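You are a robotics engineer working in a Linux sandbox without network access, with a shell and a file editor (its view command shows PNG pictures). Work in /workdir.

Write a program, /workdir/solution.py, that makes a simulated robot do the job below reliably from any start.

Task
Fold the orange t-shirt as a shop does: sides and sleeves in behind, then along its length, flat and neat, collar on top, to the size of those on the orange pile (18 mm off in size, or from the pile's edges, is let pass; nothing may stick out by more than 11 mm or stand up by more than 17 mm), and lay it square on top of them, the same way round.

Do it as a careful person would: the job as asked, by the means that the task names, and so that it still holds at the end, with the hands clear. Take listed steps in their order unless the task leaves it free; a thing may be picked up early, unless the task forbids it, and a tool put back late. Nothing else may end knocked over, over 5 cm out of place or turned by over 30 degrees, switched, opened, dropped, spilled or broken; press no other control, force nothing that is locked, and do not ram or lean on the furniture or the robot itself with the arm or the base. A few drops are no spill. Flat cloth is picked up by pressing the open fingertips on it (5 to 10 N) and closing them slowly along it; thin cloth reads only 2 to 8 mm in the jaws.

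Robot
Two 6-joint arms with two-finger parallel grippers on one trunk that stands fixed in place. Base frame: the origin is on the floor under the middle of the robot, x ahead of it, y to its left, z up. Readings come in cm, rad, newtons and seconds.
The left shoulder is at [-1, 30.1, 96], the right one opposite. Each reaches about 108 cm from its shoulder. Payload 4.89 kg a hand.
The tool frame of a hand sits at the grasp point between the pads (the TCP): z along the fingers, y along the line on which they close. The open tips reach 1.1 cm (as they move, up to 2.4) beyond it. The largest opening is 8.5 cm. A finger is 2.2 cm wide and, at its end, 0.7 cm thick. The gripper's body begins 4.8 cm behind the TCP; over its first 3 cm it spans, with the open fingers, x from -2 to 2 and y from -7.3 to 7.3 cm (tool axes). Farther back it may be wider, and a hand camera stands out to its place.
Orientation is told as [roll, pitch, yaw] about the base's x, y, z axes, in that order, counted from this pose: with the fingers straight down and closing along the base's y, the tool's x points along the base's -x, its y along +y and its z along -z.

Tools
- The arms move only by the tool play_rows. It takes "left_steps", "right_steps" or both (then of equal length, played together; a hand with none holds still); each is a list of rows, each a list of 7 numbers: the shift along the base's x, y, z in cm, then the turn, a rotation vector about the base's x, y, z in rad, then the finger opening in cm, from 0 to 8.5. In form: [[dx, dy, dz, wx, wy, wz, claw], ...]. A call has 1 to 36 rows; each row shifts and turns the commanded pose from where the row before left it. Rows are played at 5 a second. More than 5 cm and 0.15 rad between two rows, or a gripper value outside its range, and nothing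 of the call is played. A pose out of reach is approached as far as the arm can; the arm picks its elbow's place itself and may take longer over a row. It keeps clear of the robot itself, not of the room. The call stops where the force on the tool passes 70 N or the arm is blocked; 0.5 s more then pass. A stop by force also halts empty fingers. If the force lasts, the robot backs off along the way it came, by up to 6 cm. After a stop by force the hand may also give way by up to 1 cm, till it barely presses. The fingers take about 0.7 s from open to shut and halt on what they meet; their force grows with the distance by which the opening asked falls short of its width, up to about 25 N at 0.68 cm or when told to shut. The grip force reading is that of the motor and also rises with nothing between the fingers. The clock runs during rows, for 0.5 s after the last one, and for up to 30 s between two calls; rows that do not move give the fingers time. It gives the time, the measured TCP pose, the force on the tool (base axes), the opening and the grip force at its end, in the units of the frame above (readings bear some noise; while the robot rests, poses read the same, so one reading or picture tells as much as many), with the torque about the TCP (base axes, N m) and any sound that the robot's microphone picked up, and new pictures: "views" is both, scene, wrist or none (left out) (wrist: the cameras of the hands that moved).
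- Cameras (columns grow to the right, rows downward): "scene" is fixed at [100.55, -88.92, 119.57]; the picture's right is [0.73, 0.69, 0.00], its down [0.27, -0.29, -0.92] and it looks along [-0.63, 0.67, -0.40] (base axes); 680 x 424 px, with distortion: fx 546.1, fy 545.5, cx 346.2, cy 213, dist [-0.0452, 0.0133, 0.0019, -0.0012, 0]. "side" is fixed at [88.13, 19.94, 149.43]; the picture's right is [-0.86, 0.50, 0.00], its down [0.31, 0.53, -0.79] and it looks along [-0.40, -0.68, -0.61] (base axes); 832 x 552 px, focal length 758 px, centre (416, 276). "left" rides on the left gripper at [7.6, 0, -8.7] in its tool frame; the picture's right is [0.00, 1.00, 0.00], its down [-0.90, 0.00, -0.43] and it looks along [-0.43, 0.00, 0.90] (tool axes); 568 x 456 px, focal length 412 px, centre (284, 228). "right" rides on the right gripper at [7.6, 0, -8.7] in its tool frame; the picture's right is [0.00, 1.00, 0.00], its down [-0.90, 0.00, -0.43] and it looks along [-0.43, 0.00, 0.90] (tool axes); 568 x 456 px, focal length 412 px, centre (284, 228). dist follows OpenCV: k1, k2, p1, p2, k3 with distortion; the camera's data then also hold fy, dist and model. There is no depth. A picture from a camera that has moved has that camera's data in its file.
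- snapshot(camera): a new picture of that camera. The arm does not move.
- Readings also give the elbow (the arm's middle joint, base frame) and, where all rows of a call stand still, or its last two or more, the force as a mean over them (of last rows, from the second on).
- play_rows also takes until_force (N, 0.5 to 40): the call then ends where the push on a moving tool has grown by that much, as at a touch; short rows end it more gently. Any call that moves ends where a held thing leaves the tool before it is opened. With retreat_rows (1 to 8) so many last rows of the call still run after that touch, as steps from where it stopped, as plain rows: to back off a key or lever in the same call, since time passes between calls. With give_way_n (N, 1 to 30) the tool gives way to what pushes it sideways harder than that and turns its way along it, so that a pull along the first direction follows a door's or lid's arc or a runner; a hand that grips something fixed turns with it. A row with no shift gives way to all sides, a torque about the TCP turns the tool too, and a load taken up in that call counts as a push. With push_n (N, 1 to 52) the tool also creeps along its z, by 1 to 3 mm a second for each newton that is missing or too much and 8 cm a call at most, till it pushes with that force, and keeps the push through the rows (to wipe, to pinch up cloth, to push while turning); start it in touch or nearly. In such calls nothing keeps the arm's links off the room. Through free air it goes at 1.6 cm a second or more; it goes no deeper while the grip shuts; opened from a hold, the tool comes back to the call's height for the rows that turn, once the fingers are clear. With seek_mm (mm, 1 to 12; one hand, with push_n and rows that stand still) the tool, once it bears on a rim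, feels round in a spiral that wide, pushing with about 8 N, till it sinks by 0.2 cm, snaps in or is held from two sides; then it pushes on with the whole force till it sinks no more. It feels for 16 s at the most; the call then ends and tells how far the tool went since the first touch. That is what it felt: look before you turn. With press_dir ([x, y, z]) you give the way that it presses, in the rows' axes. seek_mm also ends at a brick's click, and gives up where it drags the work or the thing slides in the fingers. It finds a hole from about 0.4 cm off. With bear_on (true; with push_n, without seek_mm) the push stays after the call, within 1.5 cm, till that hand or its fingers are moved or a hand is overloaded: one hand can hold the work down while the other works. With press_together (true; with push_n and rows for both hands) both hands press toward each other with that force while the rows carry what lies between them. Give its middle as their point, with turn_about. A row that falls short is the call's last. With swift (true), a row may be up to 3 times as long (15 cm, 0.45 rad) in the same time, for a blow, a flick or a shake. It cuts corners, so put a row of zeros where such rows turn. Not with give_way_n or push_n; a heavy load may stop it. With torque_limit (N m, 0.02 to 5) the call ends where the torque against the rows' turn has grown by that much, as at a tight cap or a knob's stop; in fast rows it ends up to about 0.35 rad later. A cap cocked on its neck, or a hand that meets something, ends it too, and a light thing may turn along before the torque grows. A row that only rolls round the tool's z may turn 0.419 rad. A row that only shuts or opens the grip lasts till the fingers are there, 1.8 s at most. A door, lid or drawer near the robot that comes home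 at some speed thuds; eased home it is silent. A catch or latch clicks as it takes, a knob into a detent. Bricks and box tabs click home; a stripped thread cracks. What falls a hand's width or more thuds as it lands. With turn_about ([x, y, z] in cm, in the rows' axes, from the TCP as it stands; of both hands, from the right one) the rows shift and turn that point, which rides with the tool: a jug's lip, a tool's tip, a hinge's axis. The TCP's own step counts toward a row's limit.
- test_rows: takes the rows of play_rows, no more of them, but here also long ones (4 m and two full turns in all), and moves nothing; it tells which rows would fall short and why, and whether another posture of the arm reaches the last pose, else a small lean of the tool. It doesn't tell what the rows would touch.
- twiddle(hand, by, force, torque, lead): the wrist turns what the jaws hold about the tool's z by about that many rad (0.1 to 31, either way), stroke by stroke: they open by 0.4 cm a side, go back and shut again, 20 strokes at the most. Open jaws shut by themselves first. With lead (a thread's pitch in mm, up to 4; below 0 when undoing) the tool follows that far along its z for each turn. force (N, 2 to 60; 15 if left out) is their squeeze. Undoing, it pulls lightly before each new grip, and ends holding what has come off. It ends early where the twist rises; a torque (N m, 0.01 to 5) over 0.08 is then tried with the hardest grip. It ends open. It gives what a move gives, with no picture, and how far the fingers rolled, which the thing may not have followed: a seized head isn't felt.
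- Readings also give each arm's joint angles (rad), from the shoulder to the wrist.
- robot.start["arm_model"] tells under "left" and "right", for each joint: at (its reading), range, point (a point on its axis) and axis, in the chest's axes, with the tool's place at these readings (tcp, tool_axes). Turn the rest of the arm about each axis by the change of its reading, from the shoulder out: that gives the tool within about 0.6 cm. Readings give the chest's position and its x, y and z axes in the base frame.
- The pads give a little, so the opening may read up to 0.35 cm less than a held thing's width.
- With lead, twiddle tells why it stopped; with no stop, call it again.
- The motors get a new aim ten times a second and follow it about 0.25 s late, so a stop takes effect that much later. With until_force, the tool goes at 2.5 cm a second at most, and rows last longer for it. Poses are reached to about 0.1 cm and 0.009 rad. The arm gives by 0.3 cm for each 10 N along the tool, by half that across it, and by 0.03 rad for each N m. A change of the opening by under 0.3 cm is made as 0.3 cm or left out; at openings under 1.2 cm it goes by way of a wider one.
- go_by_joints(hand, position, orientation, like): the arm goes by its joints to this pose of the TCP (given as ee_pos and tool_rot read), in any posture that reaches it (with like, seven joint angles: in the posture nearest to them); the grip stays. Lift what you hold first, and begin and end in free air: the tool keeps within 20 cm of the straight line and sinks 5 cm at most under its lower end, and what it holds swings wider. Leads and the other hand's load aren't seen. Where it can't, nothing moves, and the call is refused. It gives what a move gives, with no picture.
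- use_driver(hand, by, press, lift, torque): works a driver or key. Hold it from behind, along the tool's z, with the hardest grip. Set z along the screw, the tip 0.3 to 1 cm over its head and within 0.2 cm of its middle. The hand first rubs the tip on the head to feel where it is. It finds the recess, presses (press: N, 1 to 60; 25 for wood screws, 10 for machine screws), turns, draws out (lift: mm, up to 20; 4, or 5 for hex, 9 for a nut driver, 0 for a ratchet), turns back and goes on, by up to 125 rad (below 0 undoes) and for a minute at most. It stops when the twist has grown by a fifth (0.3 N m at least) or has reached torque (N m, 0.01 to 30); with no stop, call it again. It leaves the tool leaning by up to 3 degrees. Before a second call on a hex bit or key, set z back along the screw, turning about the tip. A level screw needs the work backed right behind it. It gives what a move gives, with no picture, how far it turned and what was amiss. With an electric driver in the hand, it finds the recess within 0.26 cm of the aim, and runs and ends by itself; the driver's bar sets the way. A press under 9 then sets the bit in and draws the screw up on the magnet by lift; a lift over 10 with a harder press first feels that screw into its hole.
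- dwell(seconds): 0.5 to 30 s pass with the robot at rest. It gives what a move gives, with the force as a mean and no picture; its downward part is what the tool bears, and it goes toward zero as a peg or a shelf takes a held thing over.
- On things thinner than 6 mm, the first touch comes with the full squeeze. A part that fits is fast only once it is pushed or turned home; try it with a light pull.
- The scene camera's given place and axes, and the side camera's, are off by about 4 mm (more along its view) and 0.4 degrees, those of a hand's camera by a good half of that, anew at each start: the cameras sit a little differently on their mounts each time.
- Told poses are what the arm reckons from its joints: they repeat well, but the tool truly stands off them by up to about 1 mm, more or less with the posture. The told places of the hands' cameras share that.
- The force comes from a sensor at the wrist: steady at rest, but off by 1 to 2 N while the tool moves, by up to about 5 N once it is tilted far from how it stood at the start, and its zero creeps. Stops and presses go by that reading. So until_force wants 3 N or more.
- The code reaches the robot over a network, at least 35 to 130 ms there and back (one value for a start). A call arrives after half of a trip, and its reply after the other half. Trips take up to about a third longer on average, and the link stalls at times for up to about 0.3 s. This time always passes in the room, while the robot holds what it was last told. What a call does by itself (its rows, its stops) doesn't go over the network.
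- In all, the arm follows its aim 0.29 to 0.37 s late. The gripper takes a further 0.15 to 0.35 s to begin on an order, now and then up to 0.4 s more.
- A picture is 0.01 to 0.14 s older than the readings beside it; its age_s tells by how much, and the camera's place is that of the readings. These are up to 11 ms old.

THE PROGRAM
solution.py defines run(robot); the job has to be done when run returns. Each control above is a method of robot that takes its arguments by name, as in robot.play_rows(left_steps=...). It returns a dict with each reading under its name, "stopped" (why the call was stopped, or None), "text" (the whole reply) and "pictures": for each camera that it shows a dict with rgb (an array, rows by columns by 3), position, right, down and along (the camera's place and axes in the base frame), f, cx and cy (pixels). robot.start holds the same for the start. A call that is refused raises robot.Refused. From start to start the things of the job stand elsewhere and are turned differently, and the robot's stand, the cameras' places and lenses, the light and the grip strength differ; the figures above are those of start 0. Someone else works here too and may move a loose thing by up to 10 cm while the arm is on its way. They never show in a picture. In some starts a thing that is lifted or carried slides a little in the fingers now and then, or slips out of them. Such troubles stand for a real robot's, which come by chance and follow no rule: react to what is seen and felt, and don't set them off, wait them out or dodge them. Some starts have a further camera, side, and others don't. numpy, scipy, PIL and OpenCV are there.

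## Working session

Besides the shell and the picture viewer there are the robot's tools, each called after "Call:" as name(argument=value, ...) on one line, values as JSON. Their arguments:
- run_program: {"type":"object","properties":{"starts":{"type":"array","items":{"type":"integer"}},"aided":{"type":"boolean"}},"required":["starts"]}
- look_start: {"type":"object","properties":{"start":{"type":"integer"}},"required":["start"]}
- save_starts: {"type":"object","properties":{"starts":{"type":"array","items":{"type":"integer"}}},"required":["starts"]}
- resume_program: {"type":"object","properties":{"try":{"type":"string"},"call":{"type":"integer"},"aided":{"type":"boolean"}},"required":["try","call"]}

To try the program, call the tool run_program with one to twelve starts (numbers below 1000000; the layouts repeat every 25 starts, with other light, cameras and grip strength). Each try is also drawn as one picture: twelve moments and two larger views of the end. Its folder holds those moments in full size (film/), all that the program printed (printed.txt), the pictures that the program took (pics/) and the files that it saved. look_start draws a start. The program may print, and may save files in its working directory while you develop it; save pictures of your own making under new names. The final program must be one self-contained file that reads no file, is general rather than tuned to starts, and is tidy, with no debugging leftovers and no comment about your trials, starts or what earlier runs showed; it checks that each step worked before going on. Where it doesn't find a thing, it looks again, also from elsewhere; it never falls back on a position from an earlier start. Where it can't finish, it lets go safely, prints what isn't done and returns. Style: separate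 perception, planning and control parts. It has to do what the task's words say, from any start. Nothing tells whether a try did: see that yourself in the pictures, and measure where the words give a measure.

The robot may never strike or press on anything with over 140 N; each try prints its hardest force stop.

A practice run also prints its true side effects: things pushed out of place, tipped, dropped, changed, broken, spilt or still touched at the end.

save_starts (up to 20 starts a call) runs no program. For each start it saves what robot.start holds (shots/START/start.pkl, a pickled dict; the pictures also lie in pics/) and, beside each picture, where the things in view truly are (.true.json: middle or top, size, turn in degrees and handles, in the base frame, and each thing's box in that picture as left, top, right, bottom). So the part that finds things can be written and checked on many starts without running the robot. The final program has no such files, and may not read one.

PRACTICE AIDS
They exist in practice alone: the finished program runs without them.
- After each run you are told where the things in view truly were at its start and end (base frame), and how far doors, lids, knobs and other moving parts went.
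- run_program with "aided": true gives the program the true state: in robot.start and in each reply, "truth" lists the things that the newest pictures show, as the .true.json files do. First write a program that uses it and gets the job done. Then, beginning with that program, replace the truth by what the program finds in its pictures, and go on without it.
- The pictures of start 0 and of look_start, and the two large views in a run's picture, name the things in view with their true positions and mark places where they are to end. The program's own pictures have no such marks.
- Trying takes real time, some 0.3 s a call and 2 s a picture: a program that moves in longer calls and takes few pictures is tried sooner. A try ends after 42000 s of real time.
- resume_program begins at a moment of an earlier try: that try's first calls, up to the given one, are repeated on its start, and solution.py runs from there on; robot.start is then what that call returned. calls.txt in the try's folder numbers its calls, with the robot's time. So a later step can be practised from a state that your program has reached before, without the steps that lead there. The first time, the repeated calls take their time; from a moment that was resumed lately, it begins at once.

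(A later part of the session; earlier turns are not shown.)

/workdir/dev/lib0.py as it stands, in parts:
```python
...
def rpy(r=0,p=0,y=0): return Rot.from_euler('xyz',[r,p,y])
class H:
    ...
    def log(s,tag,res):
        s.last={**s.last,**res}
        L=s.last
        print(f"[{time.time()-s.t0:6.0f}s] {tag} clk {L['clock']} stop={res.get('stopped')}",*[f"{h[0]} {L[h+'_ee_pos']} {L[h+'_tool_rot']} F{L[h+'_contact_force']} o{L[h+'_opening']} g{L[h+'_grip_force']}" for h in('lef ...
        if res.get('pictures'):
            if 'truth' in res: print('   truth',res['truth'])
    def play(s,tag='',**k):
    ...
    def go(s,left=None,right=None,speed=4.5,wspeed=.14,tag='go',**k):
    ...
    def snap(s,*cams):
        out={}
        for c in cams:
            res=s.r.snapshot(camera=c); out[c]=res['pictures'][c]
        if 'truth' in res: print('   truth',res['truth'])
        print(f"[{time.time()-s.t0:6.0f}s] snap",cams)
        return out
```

```bash
cd /workdir; ls -R runs/004_start3; cat runs/004_start3/calls.txt; head -20 runs/004_start3/printed.txt
```

```text
runs/004_start3:
calls.txt
film
film.png
pics
printed.txt
solution.py

runs/004_start3/film:
00_0s.png
01_0s.png
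02_7s.png
03_7s.png
04_7s.png
05_13s.png
06_13s.png
07_17s.png
08_17s.png
09_17s.png
10_18s.png
11_18s.png

runs/004_start3/pics:
000_left.json
000_left.png
000_right.json
000_right.png
000_scene.json
000_scene.png
000_side.json
000_side.png
002_left.json
002_left.png
003_right.json
003_right.png
006_left.json
006_left.png
010_side.json
010_side.png
012_side.json
012_side.png
013_scene.json
013_scene.png
014_right.json
014_right.png
1 2.4 s play_rows
2 2.5 s snapshot
3 2.6 s snapshot
4 6.6 s play_rows
5 6.7 s snapshot
6 10.1 s play_rows
7 13.0 s play_rows
8 13.2 s snapshot
9 17.1 s play_rows
10 17.3 s snapshot
11 17.4 s snapshot
12 17.6 s snapshot
dict_keys(['stopped', 'text', 'clock', 'left_ee_pos', 'left_tool_rot', 'left_contact_force', 'left_torque', 'left_opening', 'left_grip_force', 'left_joint angles', 'left_elbow', 'right_ee_pos', 'right_tool_rot', 'right_contact_force', 'right_torque', 'right_opening', 'right_grip_force', 'right_joint angles', 'right_elbow', 'chest position', 'chest axes', 'truth', 'pictures', 'arm_model'])
[     1s] go clk 2.4 stop=None l [62.43, 28.42, 129.76] [0.002, 0.356, -0.002] F[-0.7, -0.1, -1.0] o8.5 g0.0 r [63.02, -29.28, 129.37] [0.0, 0.353, 0.002] F[0.2, 0.2, 0.2] o8.5 g0.1
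   truth [{'name': 'orange t-shirt', 'centre': [63.6, -10.3, 77.5], 'corners': [[54.2, -1.5, 74.4], [58.8, -19.6, 74.6], [72.4, -18.5, 74.7], [69.0, -2.7, 75.0]], 'top_z': 86.8, 'own_corners': [[55.7, -8.3, 74.2], [63.6, -8.0, 74.1], [63.2, -20.3, 74.1], [59.1, -1.9, 74.3]], 'lies_open': 0.17, 'neck': [71.6, -17.2, 74.2]}]
[     2s] snap ('left', 'right')
[     4s] go clk 6.6 stop=None l [63.64, -9.17, 99.88] [-0.003, 0.003, 0.003] F[-0.4, 0.0, -0.2] o8.5 g0.1 r [60.0, -45.04, 120.02] [-0.001, 0.004, -0.002] F[-0.5, 0.5, 0.4] o8.5 g0.1
   truth [{'name': 'orange t-shirt', 'centre': [63.6, -10.3, 77.5], 'corners': [[54.2, -1.5, 74.4], [58.8, -19.6, 74.6], [72.4, -18.5, 74.7], [69.0, -2.7, 75.0]], 'top_z': 86.8, 'own_corners': [[55.7, -8.3, 74.2], [63.6, -8.0, 74.1], [63.2, -20.3, 74.1], [59.1, -1.9, 74.3]], 'lies_open': 0.17, 'neck': [71.6, -17.2, 74.2]}, {'name': 'folded orange t-shirt', 'centre': [57.2, -37.0, 77.1], 'size': [21.5, 24.4, 2.1], 'yaw': -99.0, 'tilt': 0, 'foot_top_z': [76.1, 78.1]}, {'name': 'folded orange t-shirt', 'centre': [58.2, -37.4, 75.0], 'size': [21.5, 24.4, 2.1], 'yaw': -101.0, 'tilt': 0, 'foot_top_z': [73.8, 76.2]}]
[     5s] snap ('left',)
[    18s] go clk 10.1 stop=None l [63.62, -9.36, 82.99] [-0.003, 0.003, 0.003] F[-0.4, 0.2, 0.3] o8.5 g0.1 r [60.04, -44.99, 120.02] [-0.001, 0.004, -0.002] F[-0.1, 0.2, 0.3] o8.5 g0.0
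clock: 10.1
left_ee_pos: [63.62, -9.36, 82.99]
left_tool_rot: [-0.003, 0.003, 0.003]
left_contact_force: [-0.4, 0.2, 0.3]
left_torque: [0.0, -0.04, -0.02]
left_opening: 8.5
left_grip_force: 0.1
left_joint angles: [0.552, 0.82, 0.0, 1.222, 2.04, 1.567, 0.555]
left_elbow: [32.12, 25.1, 125.0]
right_ee_pos: [60.04, -44.99, 120.02]
right_tool_rot: [-0.001, 0.004, -0.002]
right_contact_force: [-0.1, 0.2, 0.3]
```

View /workdir/runs/004_start3/film.png

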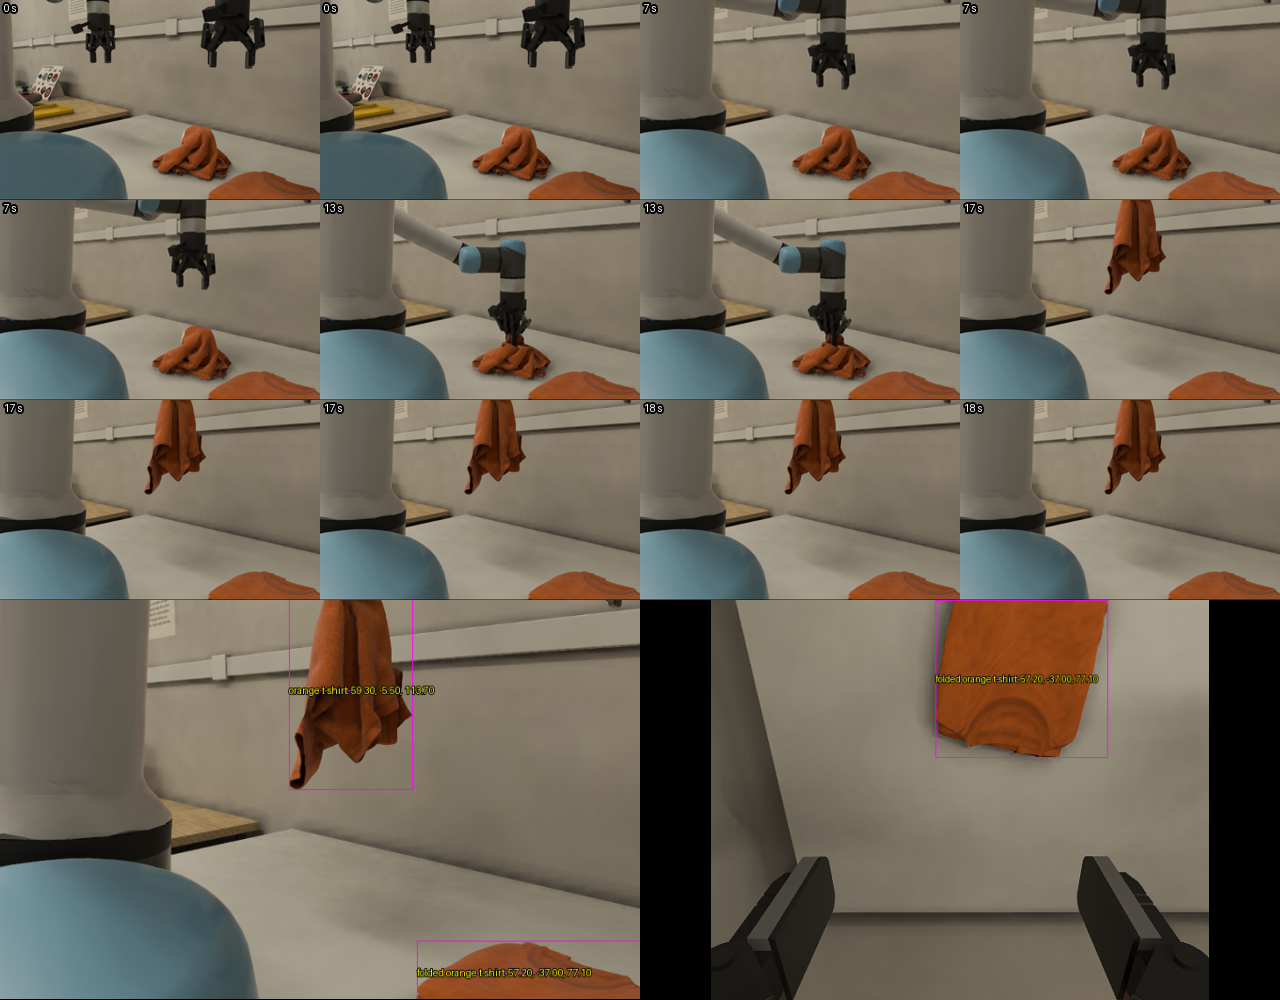

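```bash
cd /workdir; cat > tools/vz.py <<'E'
import json, numpy as np, cv2, glob, os, sys
def load(path):
    base=path[:-4] if path.endswith('.png') else path
    j=base+'.json'
    if not os.path.exists(j):
        j=os.path.join(os.path.dirname(base),'000_'+base.split('_')[-1]+'.json')
    c=json.load(open(j)); c={k:(np.array(v) if isinstance(v,list) else v) for k,v in c.items()}
    c['rgb']=cv2.imread(base+'.png')[...,::-1].copy(); return c
def project(c,P):
    d=np.asarray(P,float)-c['position']; z=d@c['along']; x=d@c['right']/z; y=d@c['down']/z
    if 'dist' in c:
        k1,k2,p1,p2,k3=c['dist']; r2=np.minimum(x*x+y*y,2); k=1+k1*r2+k2*r2*r2
        x,y=x*k+2*p1*x*y+p2*(r2+2*x*x),y*k+p1*(r2+2*y*y)+2*p2*x*y
    return np.stack([np.where(z>0,c['f']*x+c['cx'],-1e3),c.get('fy',c['f'])*y+c['cy']],-1)
def ortho(c,z=74,xr=(20,130),yr=(-110,90),ppc=5):
    X,Y=np.meshgrid(xr[1]-np.arange(int((xr[1]-xr[0])*ppc))/ppc,yr[1]-np.arange(int((yr[1]-yr[0])*ppc))/ppc,indexing='ij')
    uv=project(c,np.stack([X,Y,np.full_like(X,z)],-1)).astype(np.float32)
    return cv2.remap(c['rgb'],uv[...,0],uv[...,1],cv2.INTER_LINEAR)
def grid(im,xr,yr,ppc,step=10):
    im=im.copy(); ov=im.copy()
    for x in range(int(np.ceil(xr[0]/step))*step,int(xr[1])+1,step):
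        r=int(round((xr[1]-x)*ppc)); cv2.line(ov,(0,r),(im.shape[1],r),(0,255,255),1); cv2.putText(im,str(x),(0,r-2),0,.4,(0,255,255),1);cv2.putText(ov,str(x),(0,r-2),0,.4,(0,255,255),1)
    for y in range(int(np.ceil(yr[0]/step))*step,int(yr[1])+1,step):
        r=int(round((yr[1]-y)*ppc)); cv2.line(ov,(r,0),(r,im.shape[0]),(0,255,255),1); cv2.putText(im,str(y),(r+2,12),0,.4,(0,255,255),1);cv2.putText(ov,str(y),(r+2,12),0,.4,(0,255,255),1)
    return cv2.addWeighted(im,.75,ov,.25,0)
def save(p,im): cv2.imwrite(p,np.ascontiguousarray(im[...,::-1]))
def tile(ims,cols,h=None):
    if h: ims=[cv2.resize(i,(int(i.shape[1]*h/i.shape[0]),h),interpolation=cv2.INTER_AREA) for i in ims]
    rows=[]
    for i in range(0,len(ims),cols):
        r=ims[i:i+cols]; H=max(a.shape[0] for a in r)
        rows.append(np.hstack([np.pad(a,((0,H-a.shape[0]),(0,2),(0,0))) for a in r]))
    W=max(r.shape[1] for r in rows)
    return np.vstack([np.pad(r,((0,2),(0,W-r.shape[1]),(0,0))) for r in rows])
def label(im,t):
    im=np.ascontiguousarray(im); cv2.putText(im,t,(4,im.shape[0]-8),0,.7,(0,0,0),4); cv2.putText(im,t,(4,im.shape[0]-8),0,.7,(255,255,0),1); return im
if __name__=='__main__':
    run=sys.argv[1]; cols=int(sys.argv[2]); h=int(sys.argv[3]); pats=sys.argv[4:] or ['*']
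    fs=sorted(set(f for p in pats for f in glob.glob(f'{run}/pics/{p}.png')))
    fs=[f for f in fs if not os.path.basename(f).startswith('000')]
    save('view/m.jpg',tile([label(cv2.imread(f)[...,::-1],os.path.basename(f)[:-4]) for f in fs],cols,h))
E
python3 - <<'E'
import sys; sys.path.insert(0,'tools')
from vz import *
r='runs/004_start3/pics/'
a=load(r+'002_left');b=load(r+'003_right')
A=ortho(a);B=ortho(b)
M=np.where((B.sum(2,keepdims=True)>A.sum(2,keepdims=True)),B,A)
save('view/m.jpg',tile([a['rgb'],b['rgb'],grid(M,(20,130),(-110,90),5)],2))
E
```

```text
(no output)
```

View /workdir/view/m.jpg

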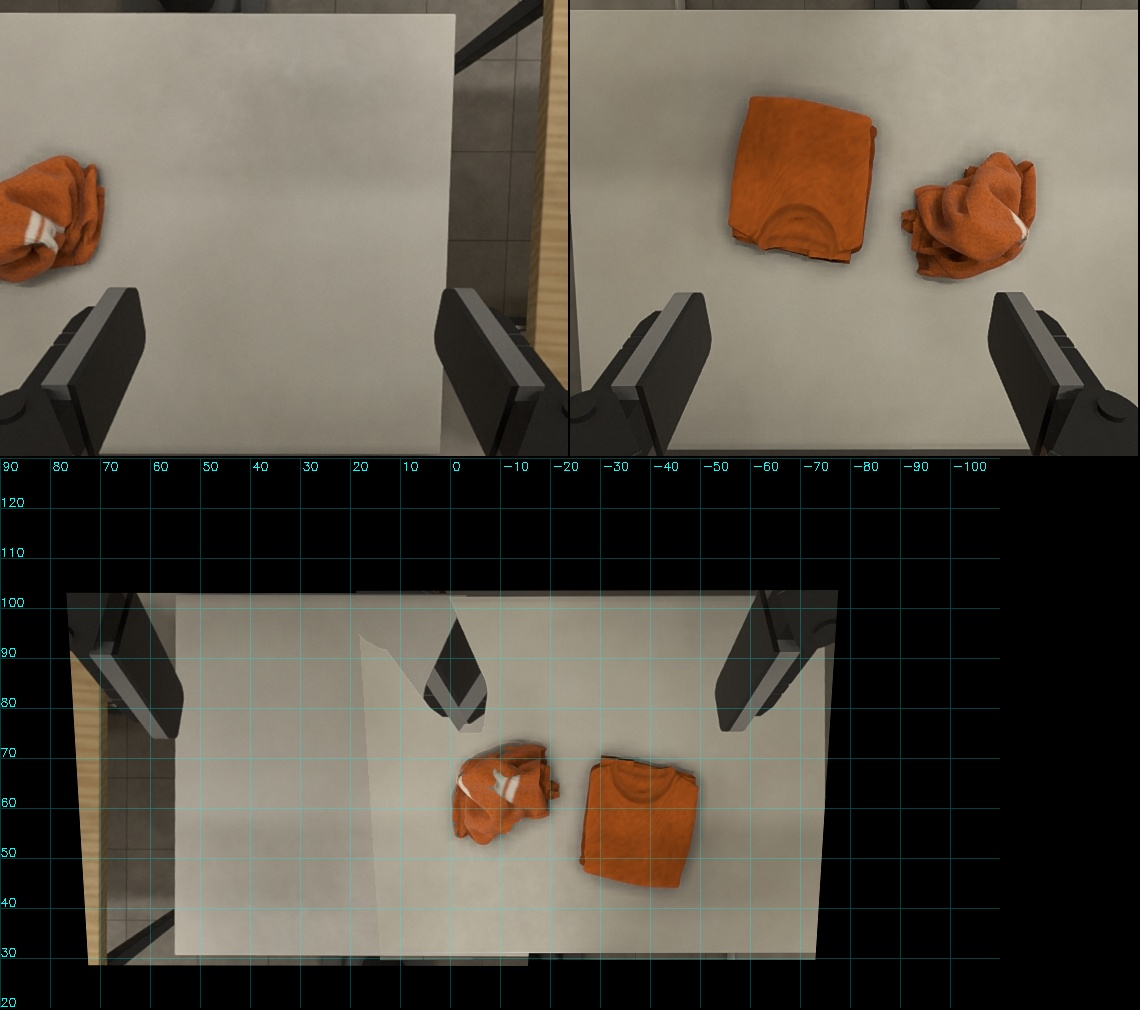

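```bash
cd /workdir; cat > dev/e2.py <<'E'
def run(robot):
    h=H(robot)
    h.go(left=([52,28,135],rpy(0,.3,0)),right=([52,-45,135],rpy(0,.3,0)))
    h.snap('left','right')
    print(time.strftime('%X'))
E
cat dev/lib0.py dev/e2.py | sed "s/print('   truth',res\['truth'\])/pass/" > solution.py
```

```text
(no output)
```

Call:
run_program(starts=[0,1,2,4,5,6,7,8,12,17,21,25], aided=true)

```text
start 0: the program ran to its end; ended at 4 s after 3 calls; force stops 0; side effects: none; picture: runs/005_start0/film.png
truly, at the start (base frame, cm): orange t-shirt middle [75.2, -42.0, 77.5], its own corners (two of the hem, then the upper outer ends) [[67.1, -41.8, 74.2], [74.6, -39.8, 74.1], [77.1, -51.8, 74.1], [68.9, -34.9, 74.3]], the middle of its top edge [84.6, -47.0, 74.2], 17% lying open
truly, at the end (base frame, cm): orange t-shirt middle [75.2, -42.0, 77.5], its own corners (two of the hem, then the upper outer ends) [[67.1, -41.8, 74.2], [74.6, -39.8, 74.1], [77.1, -51.8, 74.1], [68.9, -34.9, 74.3]], the middle of its top edge [84.6, -47.0, 74.2], 17% lying open
[     2s] go clk 3.8 stop=None l [52.05, 28.08, 134.98] [-0.001, 0.302, 0.002] F[0.2, -0.4, 0.0] o8.53 g0.1 r [51.93, -44.98, 134.96] [-0.004, 0.3, -0.005] F[0.4, 0.7, -0.1] o8.53 g0.0
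[     3s] snap ('left', 'right')
01:40:18

start 1: the program ran to its end; ended at 3 s after 3 calls; force stops 0; side effects: none; picture: runs/005_start1/film.png
truly, at the start (base frame, cm): orange t-shirt middle [61.3, 6.3, 77.5], its own corners (two of the hem, then the upper outer ends) [[53.9, 9.4, 74.2], [61.6, 8.5, 74.1], [59.4, -3.6, 74.1], [58.1, 15.2, 74.3]], the middle of its top edge [68.2, -1.8, 74.2], 17% lying open; folded orange t-shirt middle [59.0, -34.4, 77.1], turned -112.0 degrees; folded orange t-shirt middle [60.0, -34.1, 75.0], turned -115.0 degrees
truly, at the end (base frame, cm): orange t-shirt middle [61.3, 6.3, 77.5], its own corners (two of the hem, then the upper outer ends) [[53.9, 9.4, 74.2], [61.6, 8.5, 74.1], [59.4, -3.6, 74.1], [58.1, 15.2, 74.3]], the middle of its top edge [68.2, -1.8, 74.2], 17% lying open
[     2s] go clk 2.8 stop=None l [51.99, 27.99, 134.97] [0.0, 0.297, 0.0] F[-0.2, 0.1, -0.3] o8.51 g0.0 r [52.02, -44.9, 134.97] [0.003, 0.295, 0.0] F[0.2, 0.3, 0.6] o8.51 g0.0
[     2s] snap ('left', 'right')
01:40:17

start 2: the program ran to its end; ended at 3 s after 3 calls; force stops 0; side effects: none; picture: runs/005_start2/film.png
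truly, at the start (base frame, cm): orange t-shirt middle [52.3, 17.0, 77.5], its own corners (two of the hem, then the upper outer ends) [[44.3, 16.1, 74.2], [51.5, 19.1, 74.1], [55.5, 7.5, 74.1], [45.2, 23.2, 74.3]], the middle of its top edge [62.3, 13.3, 74.2], 17% lying open; folded orange t-shirt middle [55.5, -30.7, 77.1], turned -73.0 degrees; folded orange t-shirt middle [56.5, -29.4, 75.0], turned -75.0 degrees
truly, at the end (base frame, cm): orange t-shirt middle [52.3, 17.0, 77.5], its own corners (two of the hem, then the upper outer ends) [[44.3, 16.1, 74.2], [51.5, 19.1, 74.1], [55.5, 7.5, 74.1], [45.2, 23.2, 74.3]], the middle of its top edge [62.3, 13.3, 74.2], 17% lying open
[     2s] go clk 2.5 stop=None l [52.03, 28.0, 134.97] [0.002, 0.297, -0.002] F[-0.9, -2.0, 0.4] o8.51 g0.1 r [52.0, -45.0, 135.04] [0.002, 0.297, 0.0] F[0.3, 0.0, -0.4] o8.51 g0.1
[     2s] snap ('left', 'right')
01:40:28

start 4: the program ran to its end; ended at 3 s after 3 calls; force stops 0; side effects: none; picture: runs/005_start4/film.png
truly, at the start (base frame, cm): orange t-shirt middle [57.4, -4.6, 77.5], its own corners (two of the hem, then the upper outer ends) [[49.4, -3.3, 74.2], [57.1, -2.3, 74.1], [58.0, -14.6, 74.1], [52.1, 3.3, 74.3]], the middle of its top edge [66.1, -10.7, 74.2], 17% lying open; folded orange t-shirt middle [49.4, -38.6, 77.1], turned -85.0 degrees; folded orange t-shirt middle [50.7, -37.8, 75.0], turned -88.0 degrees
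truly, at the end (base frame, cm): orange t-shirt middle [57.4, -4.6, 77.5], its own corners (two of the hem, then the upper outer ends) [[49.4, -3.3, 74.2], [57.1, -2.3, 74.1], [58.0, -14.6, 74.1], [52.1, 3.3, 74.3]], the middle of its top edge [66.1, -10.7, 74.2], 17% lying open
[     1s] go clk 2.4 stop=None l [51.99, 27.97, 135.02] [-0.002, 0.295, 0.0] F[0.2, 0.4, -0.1] o8.51 g0.0 r [52.04, -44.96, 134.93] [-0.004, 0.297, -0.002] F[-0.1, 0.3, 0.5] o8.51 g0.0
[     2s] snap ('left', 'right')
01:40:27

start 5: the program ran to its end; ended at 3 s after 3 calls; force stops 0; side effects: none; picture: runs/005_start5/film.png
truly, at the start (base frame, cm): orange t-shirt middle [53.8, 8.0, 77.5], its own corners (two of the hem, then the upper outer ends) [[45.8, 8.1, 74.2], [53.3, 10.2, 74.1], [55.9, -1.8, 74.1], [47.5, 15.0, 74.3]], the middle of its top edge [63.3, 3.1, 74.2], 17% lying open; folded orange t-shirt middle [49.9, -28.7, 77.1], turned -80.0 degrees; folded orange t-shirt middle [51.1, -27.5, 75.0], turned -83.0 degrees
truly, at the end (base frame, cm): orange t-shirt middle [53.8, 8.0, 77.5], its own corners (two of the hem, then the upper outer ends) [[45.8, 8.1, 74.2], [53.3, 10.2, 74.1], [55.9, -1.8, 74.1], [47.5, 15.0, 74.3]], the middle of its top edge [63.3, 3.1, 74.2], 17% lying open
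[     2s] go clk 2.7 stop=None l [52.07, 28.01, 134.96] [0.0, 0.295, -0.002] F[0.7, -0.1, 0.3] o8.53 g0.2 r [51.97, -44.9, 135.03] [0.002, 0.295, 0.0] F[-1.8, 0.4, 0.1] o8.53 g0.1
[     2s] snap ('left', 'right')
01:40:28

start 6: the program ran to its end; ended at 3 s after 3 calls; force stops 0; side effects: none; picture: runs/005_start6/film.png
truly, at the start (base frame, cm): orange t-shirt middle [77.6, 9.6, 77.5], its own corners (two of the hem, then the upper outer ends) [[69.8, 7.4, 74.2], [76.4, 11.6, 74.1], [82.3, 0.7, 74.1], [69.5, 14.6, 74.3]], the middle of its top edge [88.0, 7.6, 74.2], 17% lying open; folded orange t-shirt middle [82.6, -29.9, 77.1], turned -84.0 degrees; folded orange t-shirt middle [83.8, -29.0, 75.0], turned -87.0 degrees
truly, at the end (base frame, cm): orange t-shirt middle [77.6, 9.6, 77.5], its own corners (two of the hem, then the upper outer ends) [[69.8, 7.4, 74.2], [76.4, 11.6, 74.1], [82.3, 0.7, 74.1], [69.5, 14.6, 74.3]], the middle of its top edge [88.0, 7.6, 74.2], 17% lying open
[     2s] go clk 2.7 stop=None l [51.87, 27.95, 134.93] [0.003, 0.295, -0.003] F[0.0, 0.3, -0.4] o8.53 g0.1 r [51.95, -45.04, 134.94] [0.002, 0.3, 0.002] F[0.7, 0.0, -0.4] o8.53 g0.0
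[     2s] snap ('left', 'right')
01:40:30

start 7: the program ran to its end; ended at 4 s after 3 calls; force stops 0; side effects: none; picture: runs/005_start7/film.png
truly, at the start (base frame, cm): orange t-shirt middle [52.0, 10.2, 77.5], its own corners (two of the hem, then the upper outer ends) [[44.8, 13.8, 74.2], [52.5, 12.4, 74.1], [49.6, 0.5, 74.1], [49.4, 19.3, 74.3]], the middle of its top edge [58.4, 1.7, 74.2], 18% lying open; folded orange t-shirt middle [50.9, -16.0, 77.1], turned -117.0 degrees; folded orange t-shirt middle [51.9, -15.5, 75.0], turned -120.0 degrees
truly, at the end (base frame, cm): orange t-shirt middle [52.0, 10.2, 77.5], its own corners (two of the hem, then the upper outer ends) [[44.8, 13.8, 74.2], [52.5, 12.4, 74.1], [49.6, 0.5, 74.1], [49.4, 19.3, 74.3]], the middle of its top edge [58.4, 1.7, 74.2], 18% lying open
[     2s] go clk 3.7 stop=None l [52.03, 28.11, 134.96] [0.0, 0.298, -0.005] F[0.5, 0.6, 0.2] o8.51 g0.0 r [52.04, -44.91, 135.02] [0.0, 0.298, -0.002] F[-0.3, 0.0, 0.1] o8.51 g0.1
[     3s] snap ('left', 'right')
01:40:17

start 8: the program ran to its end; ended at 3 s after 3 calls; force stops 0; side effects: none; picture: runs/005_start8/film.png
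truly, at the start (base frame, cm): orange t-shirt middle [53.0, 13.8, 77.5], its own corners (two of the hem, then the upper outer ends) [[45.4, 10.9, 74.2], [51.6, 15.7, 74.1], [58.5, 5.4, 74.1], [44.5, 18.0, 74.3]], the middle of its top edge [63.6, 12.8, 74.2], 17% lying open; folded orange t-shirt middle [41.6, -20.6, 77.1], turned -92.0 degrees; folded orange t-shirt middle [42.5, -20.5, 75.0], turned -95.0 degrees
truly, at the end (base frame, cm): orange t-shirt middle [53.0, 13.8, 77.5], its own corners (two of the hem, then the upper outer ends) [[45.4, 10.9, 74.2], [51.6, 15.7, 74.1], [58.5, 5.4, 74.1], [44.5, 18.0, 74.3]], the middle of its top edge [63.6, 12.8, 74.2], 17% lying open
[     2s] go clk 3.0 stop=None l [51.99, 27.92, 135.0] [0.0, 0.295, -0.002] F[-1.3, -0.4, 0.1] o8.53 g0.1 r [51.9, -45.0, 135.01] [0.003, 0.293, 0.0] F[-0.6, 0.6, -0.5] o8.53 g0.0
[     3s] snap ('left', 'right')
01:40:18

start 12: the program ran to its end; ended at 3 s after 3 calls; force stops 0; side effects: none; picture: runs/005_start12/film.png
truly, at the start (base frame, cm): orange t-shirt middle [78.1, 22.9, 77.5], its own corners (two of the hem, then the upper outer ends) [[70.5, 20.3, 74.2], [76.9, 24.8, 74.1], [83.3, 14.3, 74.1], [69.8, 27.4, 74.3]], the middle of its top edge [88.7, 21.5, 74.2], 17% lying open; folded orange t-shirt middle [80.7, -10.3, 77.1], turned -65.0 degrees; folded orange t-shirt middle [81.5, -9.4, 75.0], turned -67.0 degrees
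truly, at the end (base frame, cm): orange t-shirt middle [78.1, 22.9, 77.5], its own corners (two of the hem, then the upper outer ends) [[70.5, 20.3, 74.2], [76.9, 24.8, 74.1], [83.3, 14.3, 74.1], [69.8, 27.4, 74.3]], the middle of its top edge [88.7, 21.5, 74.2], 17% lying open
[     2s] go clk 3.1 stop=stopped in row 11 (right hand): the arm was blocked; the commanded pose is now the measured one l [51.81, 27.99, 134.97] [0.003, 0.288, 0.0] F[-0.1, -0.3, 0.6] o8.51 g0.2 r [51.8, -44.57, 135.03] [0.008, 0.285, 0.002] F[0.1, 0.4, 0.5] o8.51 g0.0
[     3s] snap ('left', 'right')
01:40:29

start 17: the program ran to its end; ended at 3 s after 3 calls; force stops 0; side effects: none; picture: runs/005_start17/film.png
truly, at the start (base frame, cm): orange t-shirt middle [61.2, -3.1, 77.5], its own corners (two of the hem, then the upper outer ends) [[53.2, -1.7, 74.2], [61.0, -0.8, 74.1], [61.6, -13.1, 74.1], [56.1, 4.9, 74.3]], the middle of its top edge [69.8, -9.4, 74.2], 17% lying open; folded orange t-shirt middle [64.8, -41.2, 77.1], turned -113.0 degrees; folded orange t-shirt middle [65.8, -40.8, 75.0], turned -115.0 degrees
truly, at the end (base frame, cm): orange t-shirt middle [61.2, -3.1, 77.5], its own corners (two of the hem, then the upper outer ends) [[53.2, -1.7, 74.2], [61.0, -0.8, 74.1], [61.6, -13.1, 74.1], [56.1, 4.9, 74.3]], the middle of its top edge [69.8, -9.4, 74.2], 17% lying open
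[     1s] go clk 2.7 stop=None l [51.95, 27.98, 134.94] [0.002, 0.297, 0.0] F[-0.7, 0.8, 0.0] o8.5 g0.0 r [51.91, -45.02, 134.95] [0.0, 0.295, 0.0] F[-2.4, 1.3, 1.2] o8.5 g0.0
[     2s] snap ('left', 'right')
01:40:17

start 21: the program ran to its end; ended at 2 s after 3 calls; force stops 0; side effects: none; picture: runs/005_start21/film.png
truly, at the start (base frame, cm): orange t-shirt middle [64.3, -7.8, 77.5], its own corners (two of the hem, then the upper outer ends) [[56.5, -6.0, 74.2], [64.3, -5.5, 74.1], [64.2, -17.8, 74.1], [59.7, 0.4, 74.3]], the middle of its top edge [72.5, -14.6, 74.2], 17% lying open; folded orange t-shirt middle [65.4, -46.0, 77.1], turned -98.0 degrees; folded orange t-shirt middle [66.3, -46.4, 75.0], turned -100.0 degrees
truly, at the end (base frame, cm): orange t-shirt middle [64.3, -7.8, 77.5], its own corners (two of the hem, then the upper outer ends) [[56.5, -6.0, 74.2], [64.3, -5.5, 74.1], [64.2, -17.8, 74.1], [59.7, 0.4, 74.3]], the middle of its top edge [72.5, -14.6, 74.2], 17% lying open
[     1s] go clk 2.3 stop=None l [52.0, 28.03, 135.04] [-0.001, 0.293, 0.002] F[-0.7, 0.3, -0.2] o8.5 g0.0 r [52.03, -45.01, 134.98] [-0.002, 0.295, 0.0] F[0.2, -0.5, 0.7] o8.5 g0.0
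[     2s] snap ('left', 'right')
01:40:29

start 25: the program ran to its end; ended at 3 s after 3 calls; force stops 0; side effects: none; picture: runs/005_start25/film.png
truly, at the start (base frame, cm): orange t-shirt middle [75.2, -42.0, 77.5], its own corners (two of the hem, then the upper outer ends) [[67.1, -41.8, 74.2], [74.6, -39.8, 74.1], [77.1, -51.8, 74.1], [68.9, -34.9, 74.3]], the middle of its top edge [84.6, -47.0, 74.2], 17% lying open
truly, at the end (base frame, cm): orange t-shirt middle [75.2, -42.0, 77.5], its own corners (two of the hem, then the upper outer ends) [[67.1, -41.8, 74.2], [74.6, -39.8, 74.1], [77.1, -51.8, 74.1], [68.9, -34.9, 74.3]], the middle of its top edge [84.6, -47.0, 74.2], 17% lying open
[     2s] go clk 2.9 stop=None l [52.0, 27.95, 134.9] [-0.005, 0.297, 0.002] F[-0.4, 0.4, 0.3] o8.52 g0.1 r [51.99, -44.99, 134.94] [-0.004, 0.297, 0.004] F[-0.2, 0.6, -0.9] o8.52 g0.1
[     3s] snap ('left', 'right')
01:40:18
```

```bash
cd /workdir; python3 - <<'E'
import sys; sys.path.insert(0,'tools')
from vz import *
ims=[]
for s in [0,1,2,4,5,6,7,8,12,17,21,25]:
    r=f'runs/005_start{s}/pics/'
    a=load(glob.glob(r+'00[1-9]_left.png')[0]);b=load(glob.glob(r+'00[1-9]_right.png')[0])
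    A=ortho(a,xr=(10,130),ppc=2.5);B=ortho(b,xr=(10,130),ppc=2.5)
    M=np.where((B.sum(2,keepdims=True)>A.sum(2,keepdims=True)),B,A)
    M=grid(M,(10,130),(-110,90),2.5,20)
    for y in(42,-42): cv2.circle(M,(int((90-y)*2.5),int((130-6)*2.5)),int(94*2.5),(255,0,0) if y>0 else (0,0,255),1)
    ims.append(label(M,str(s)))
save('view/m.jpg',tile(ims,3))
E
```

```text
(no output)
```

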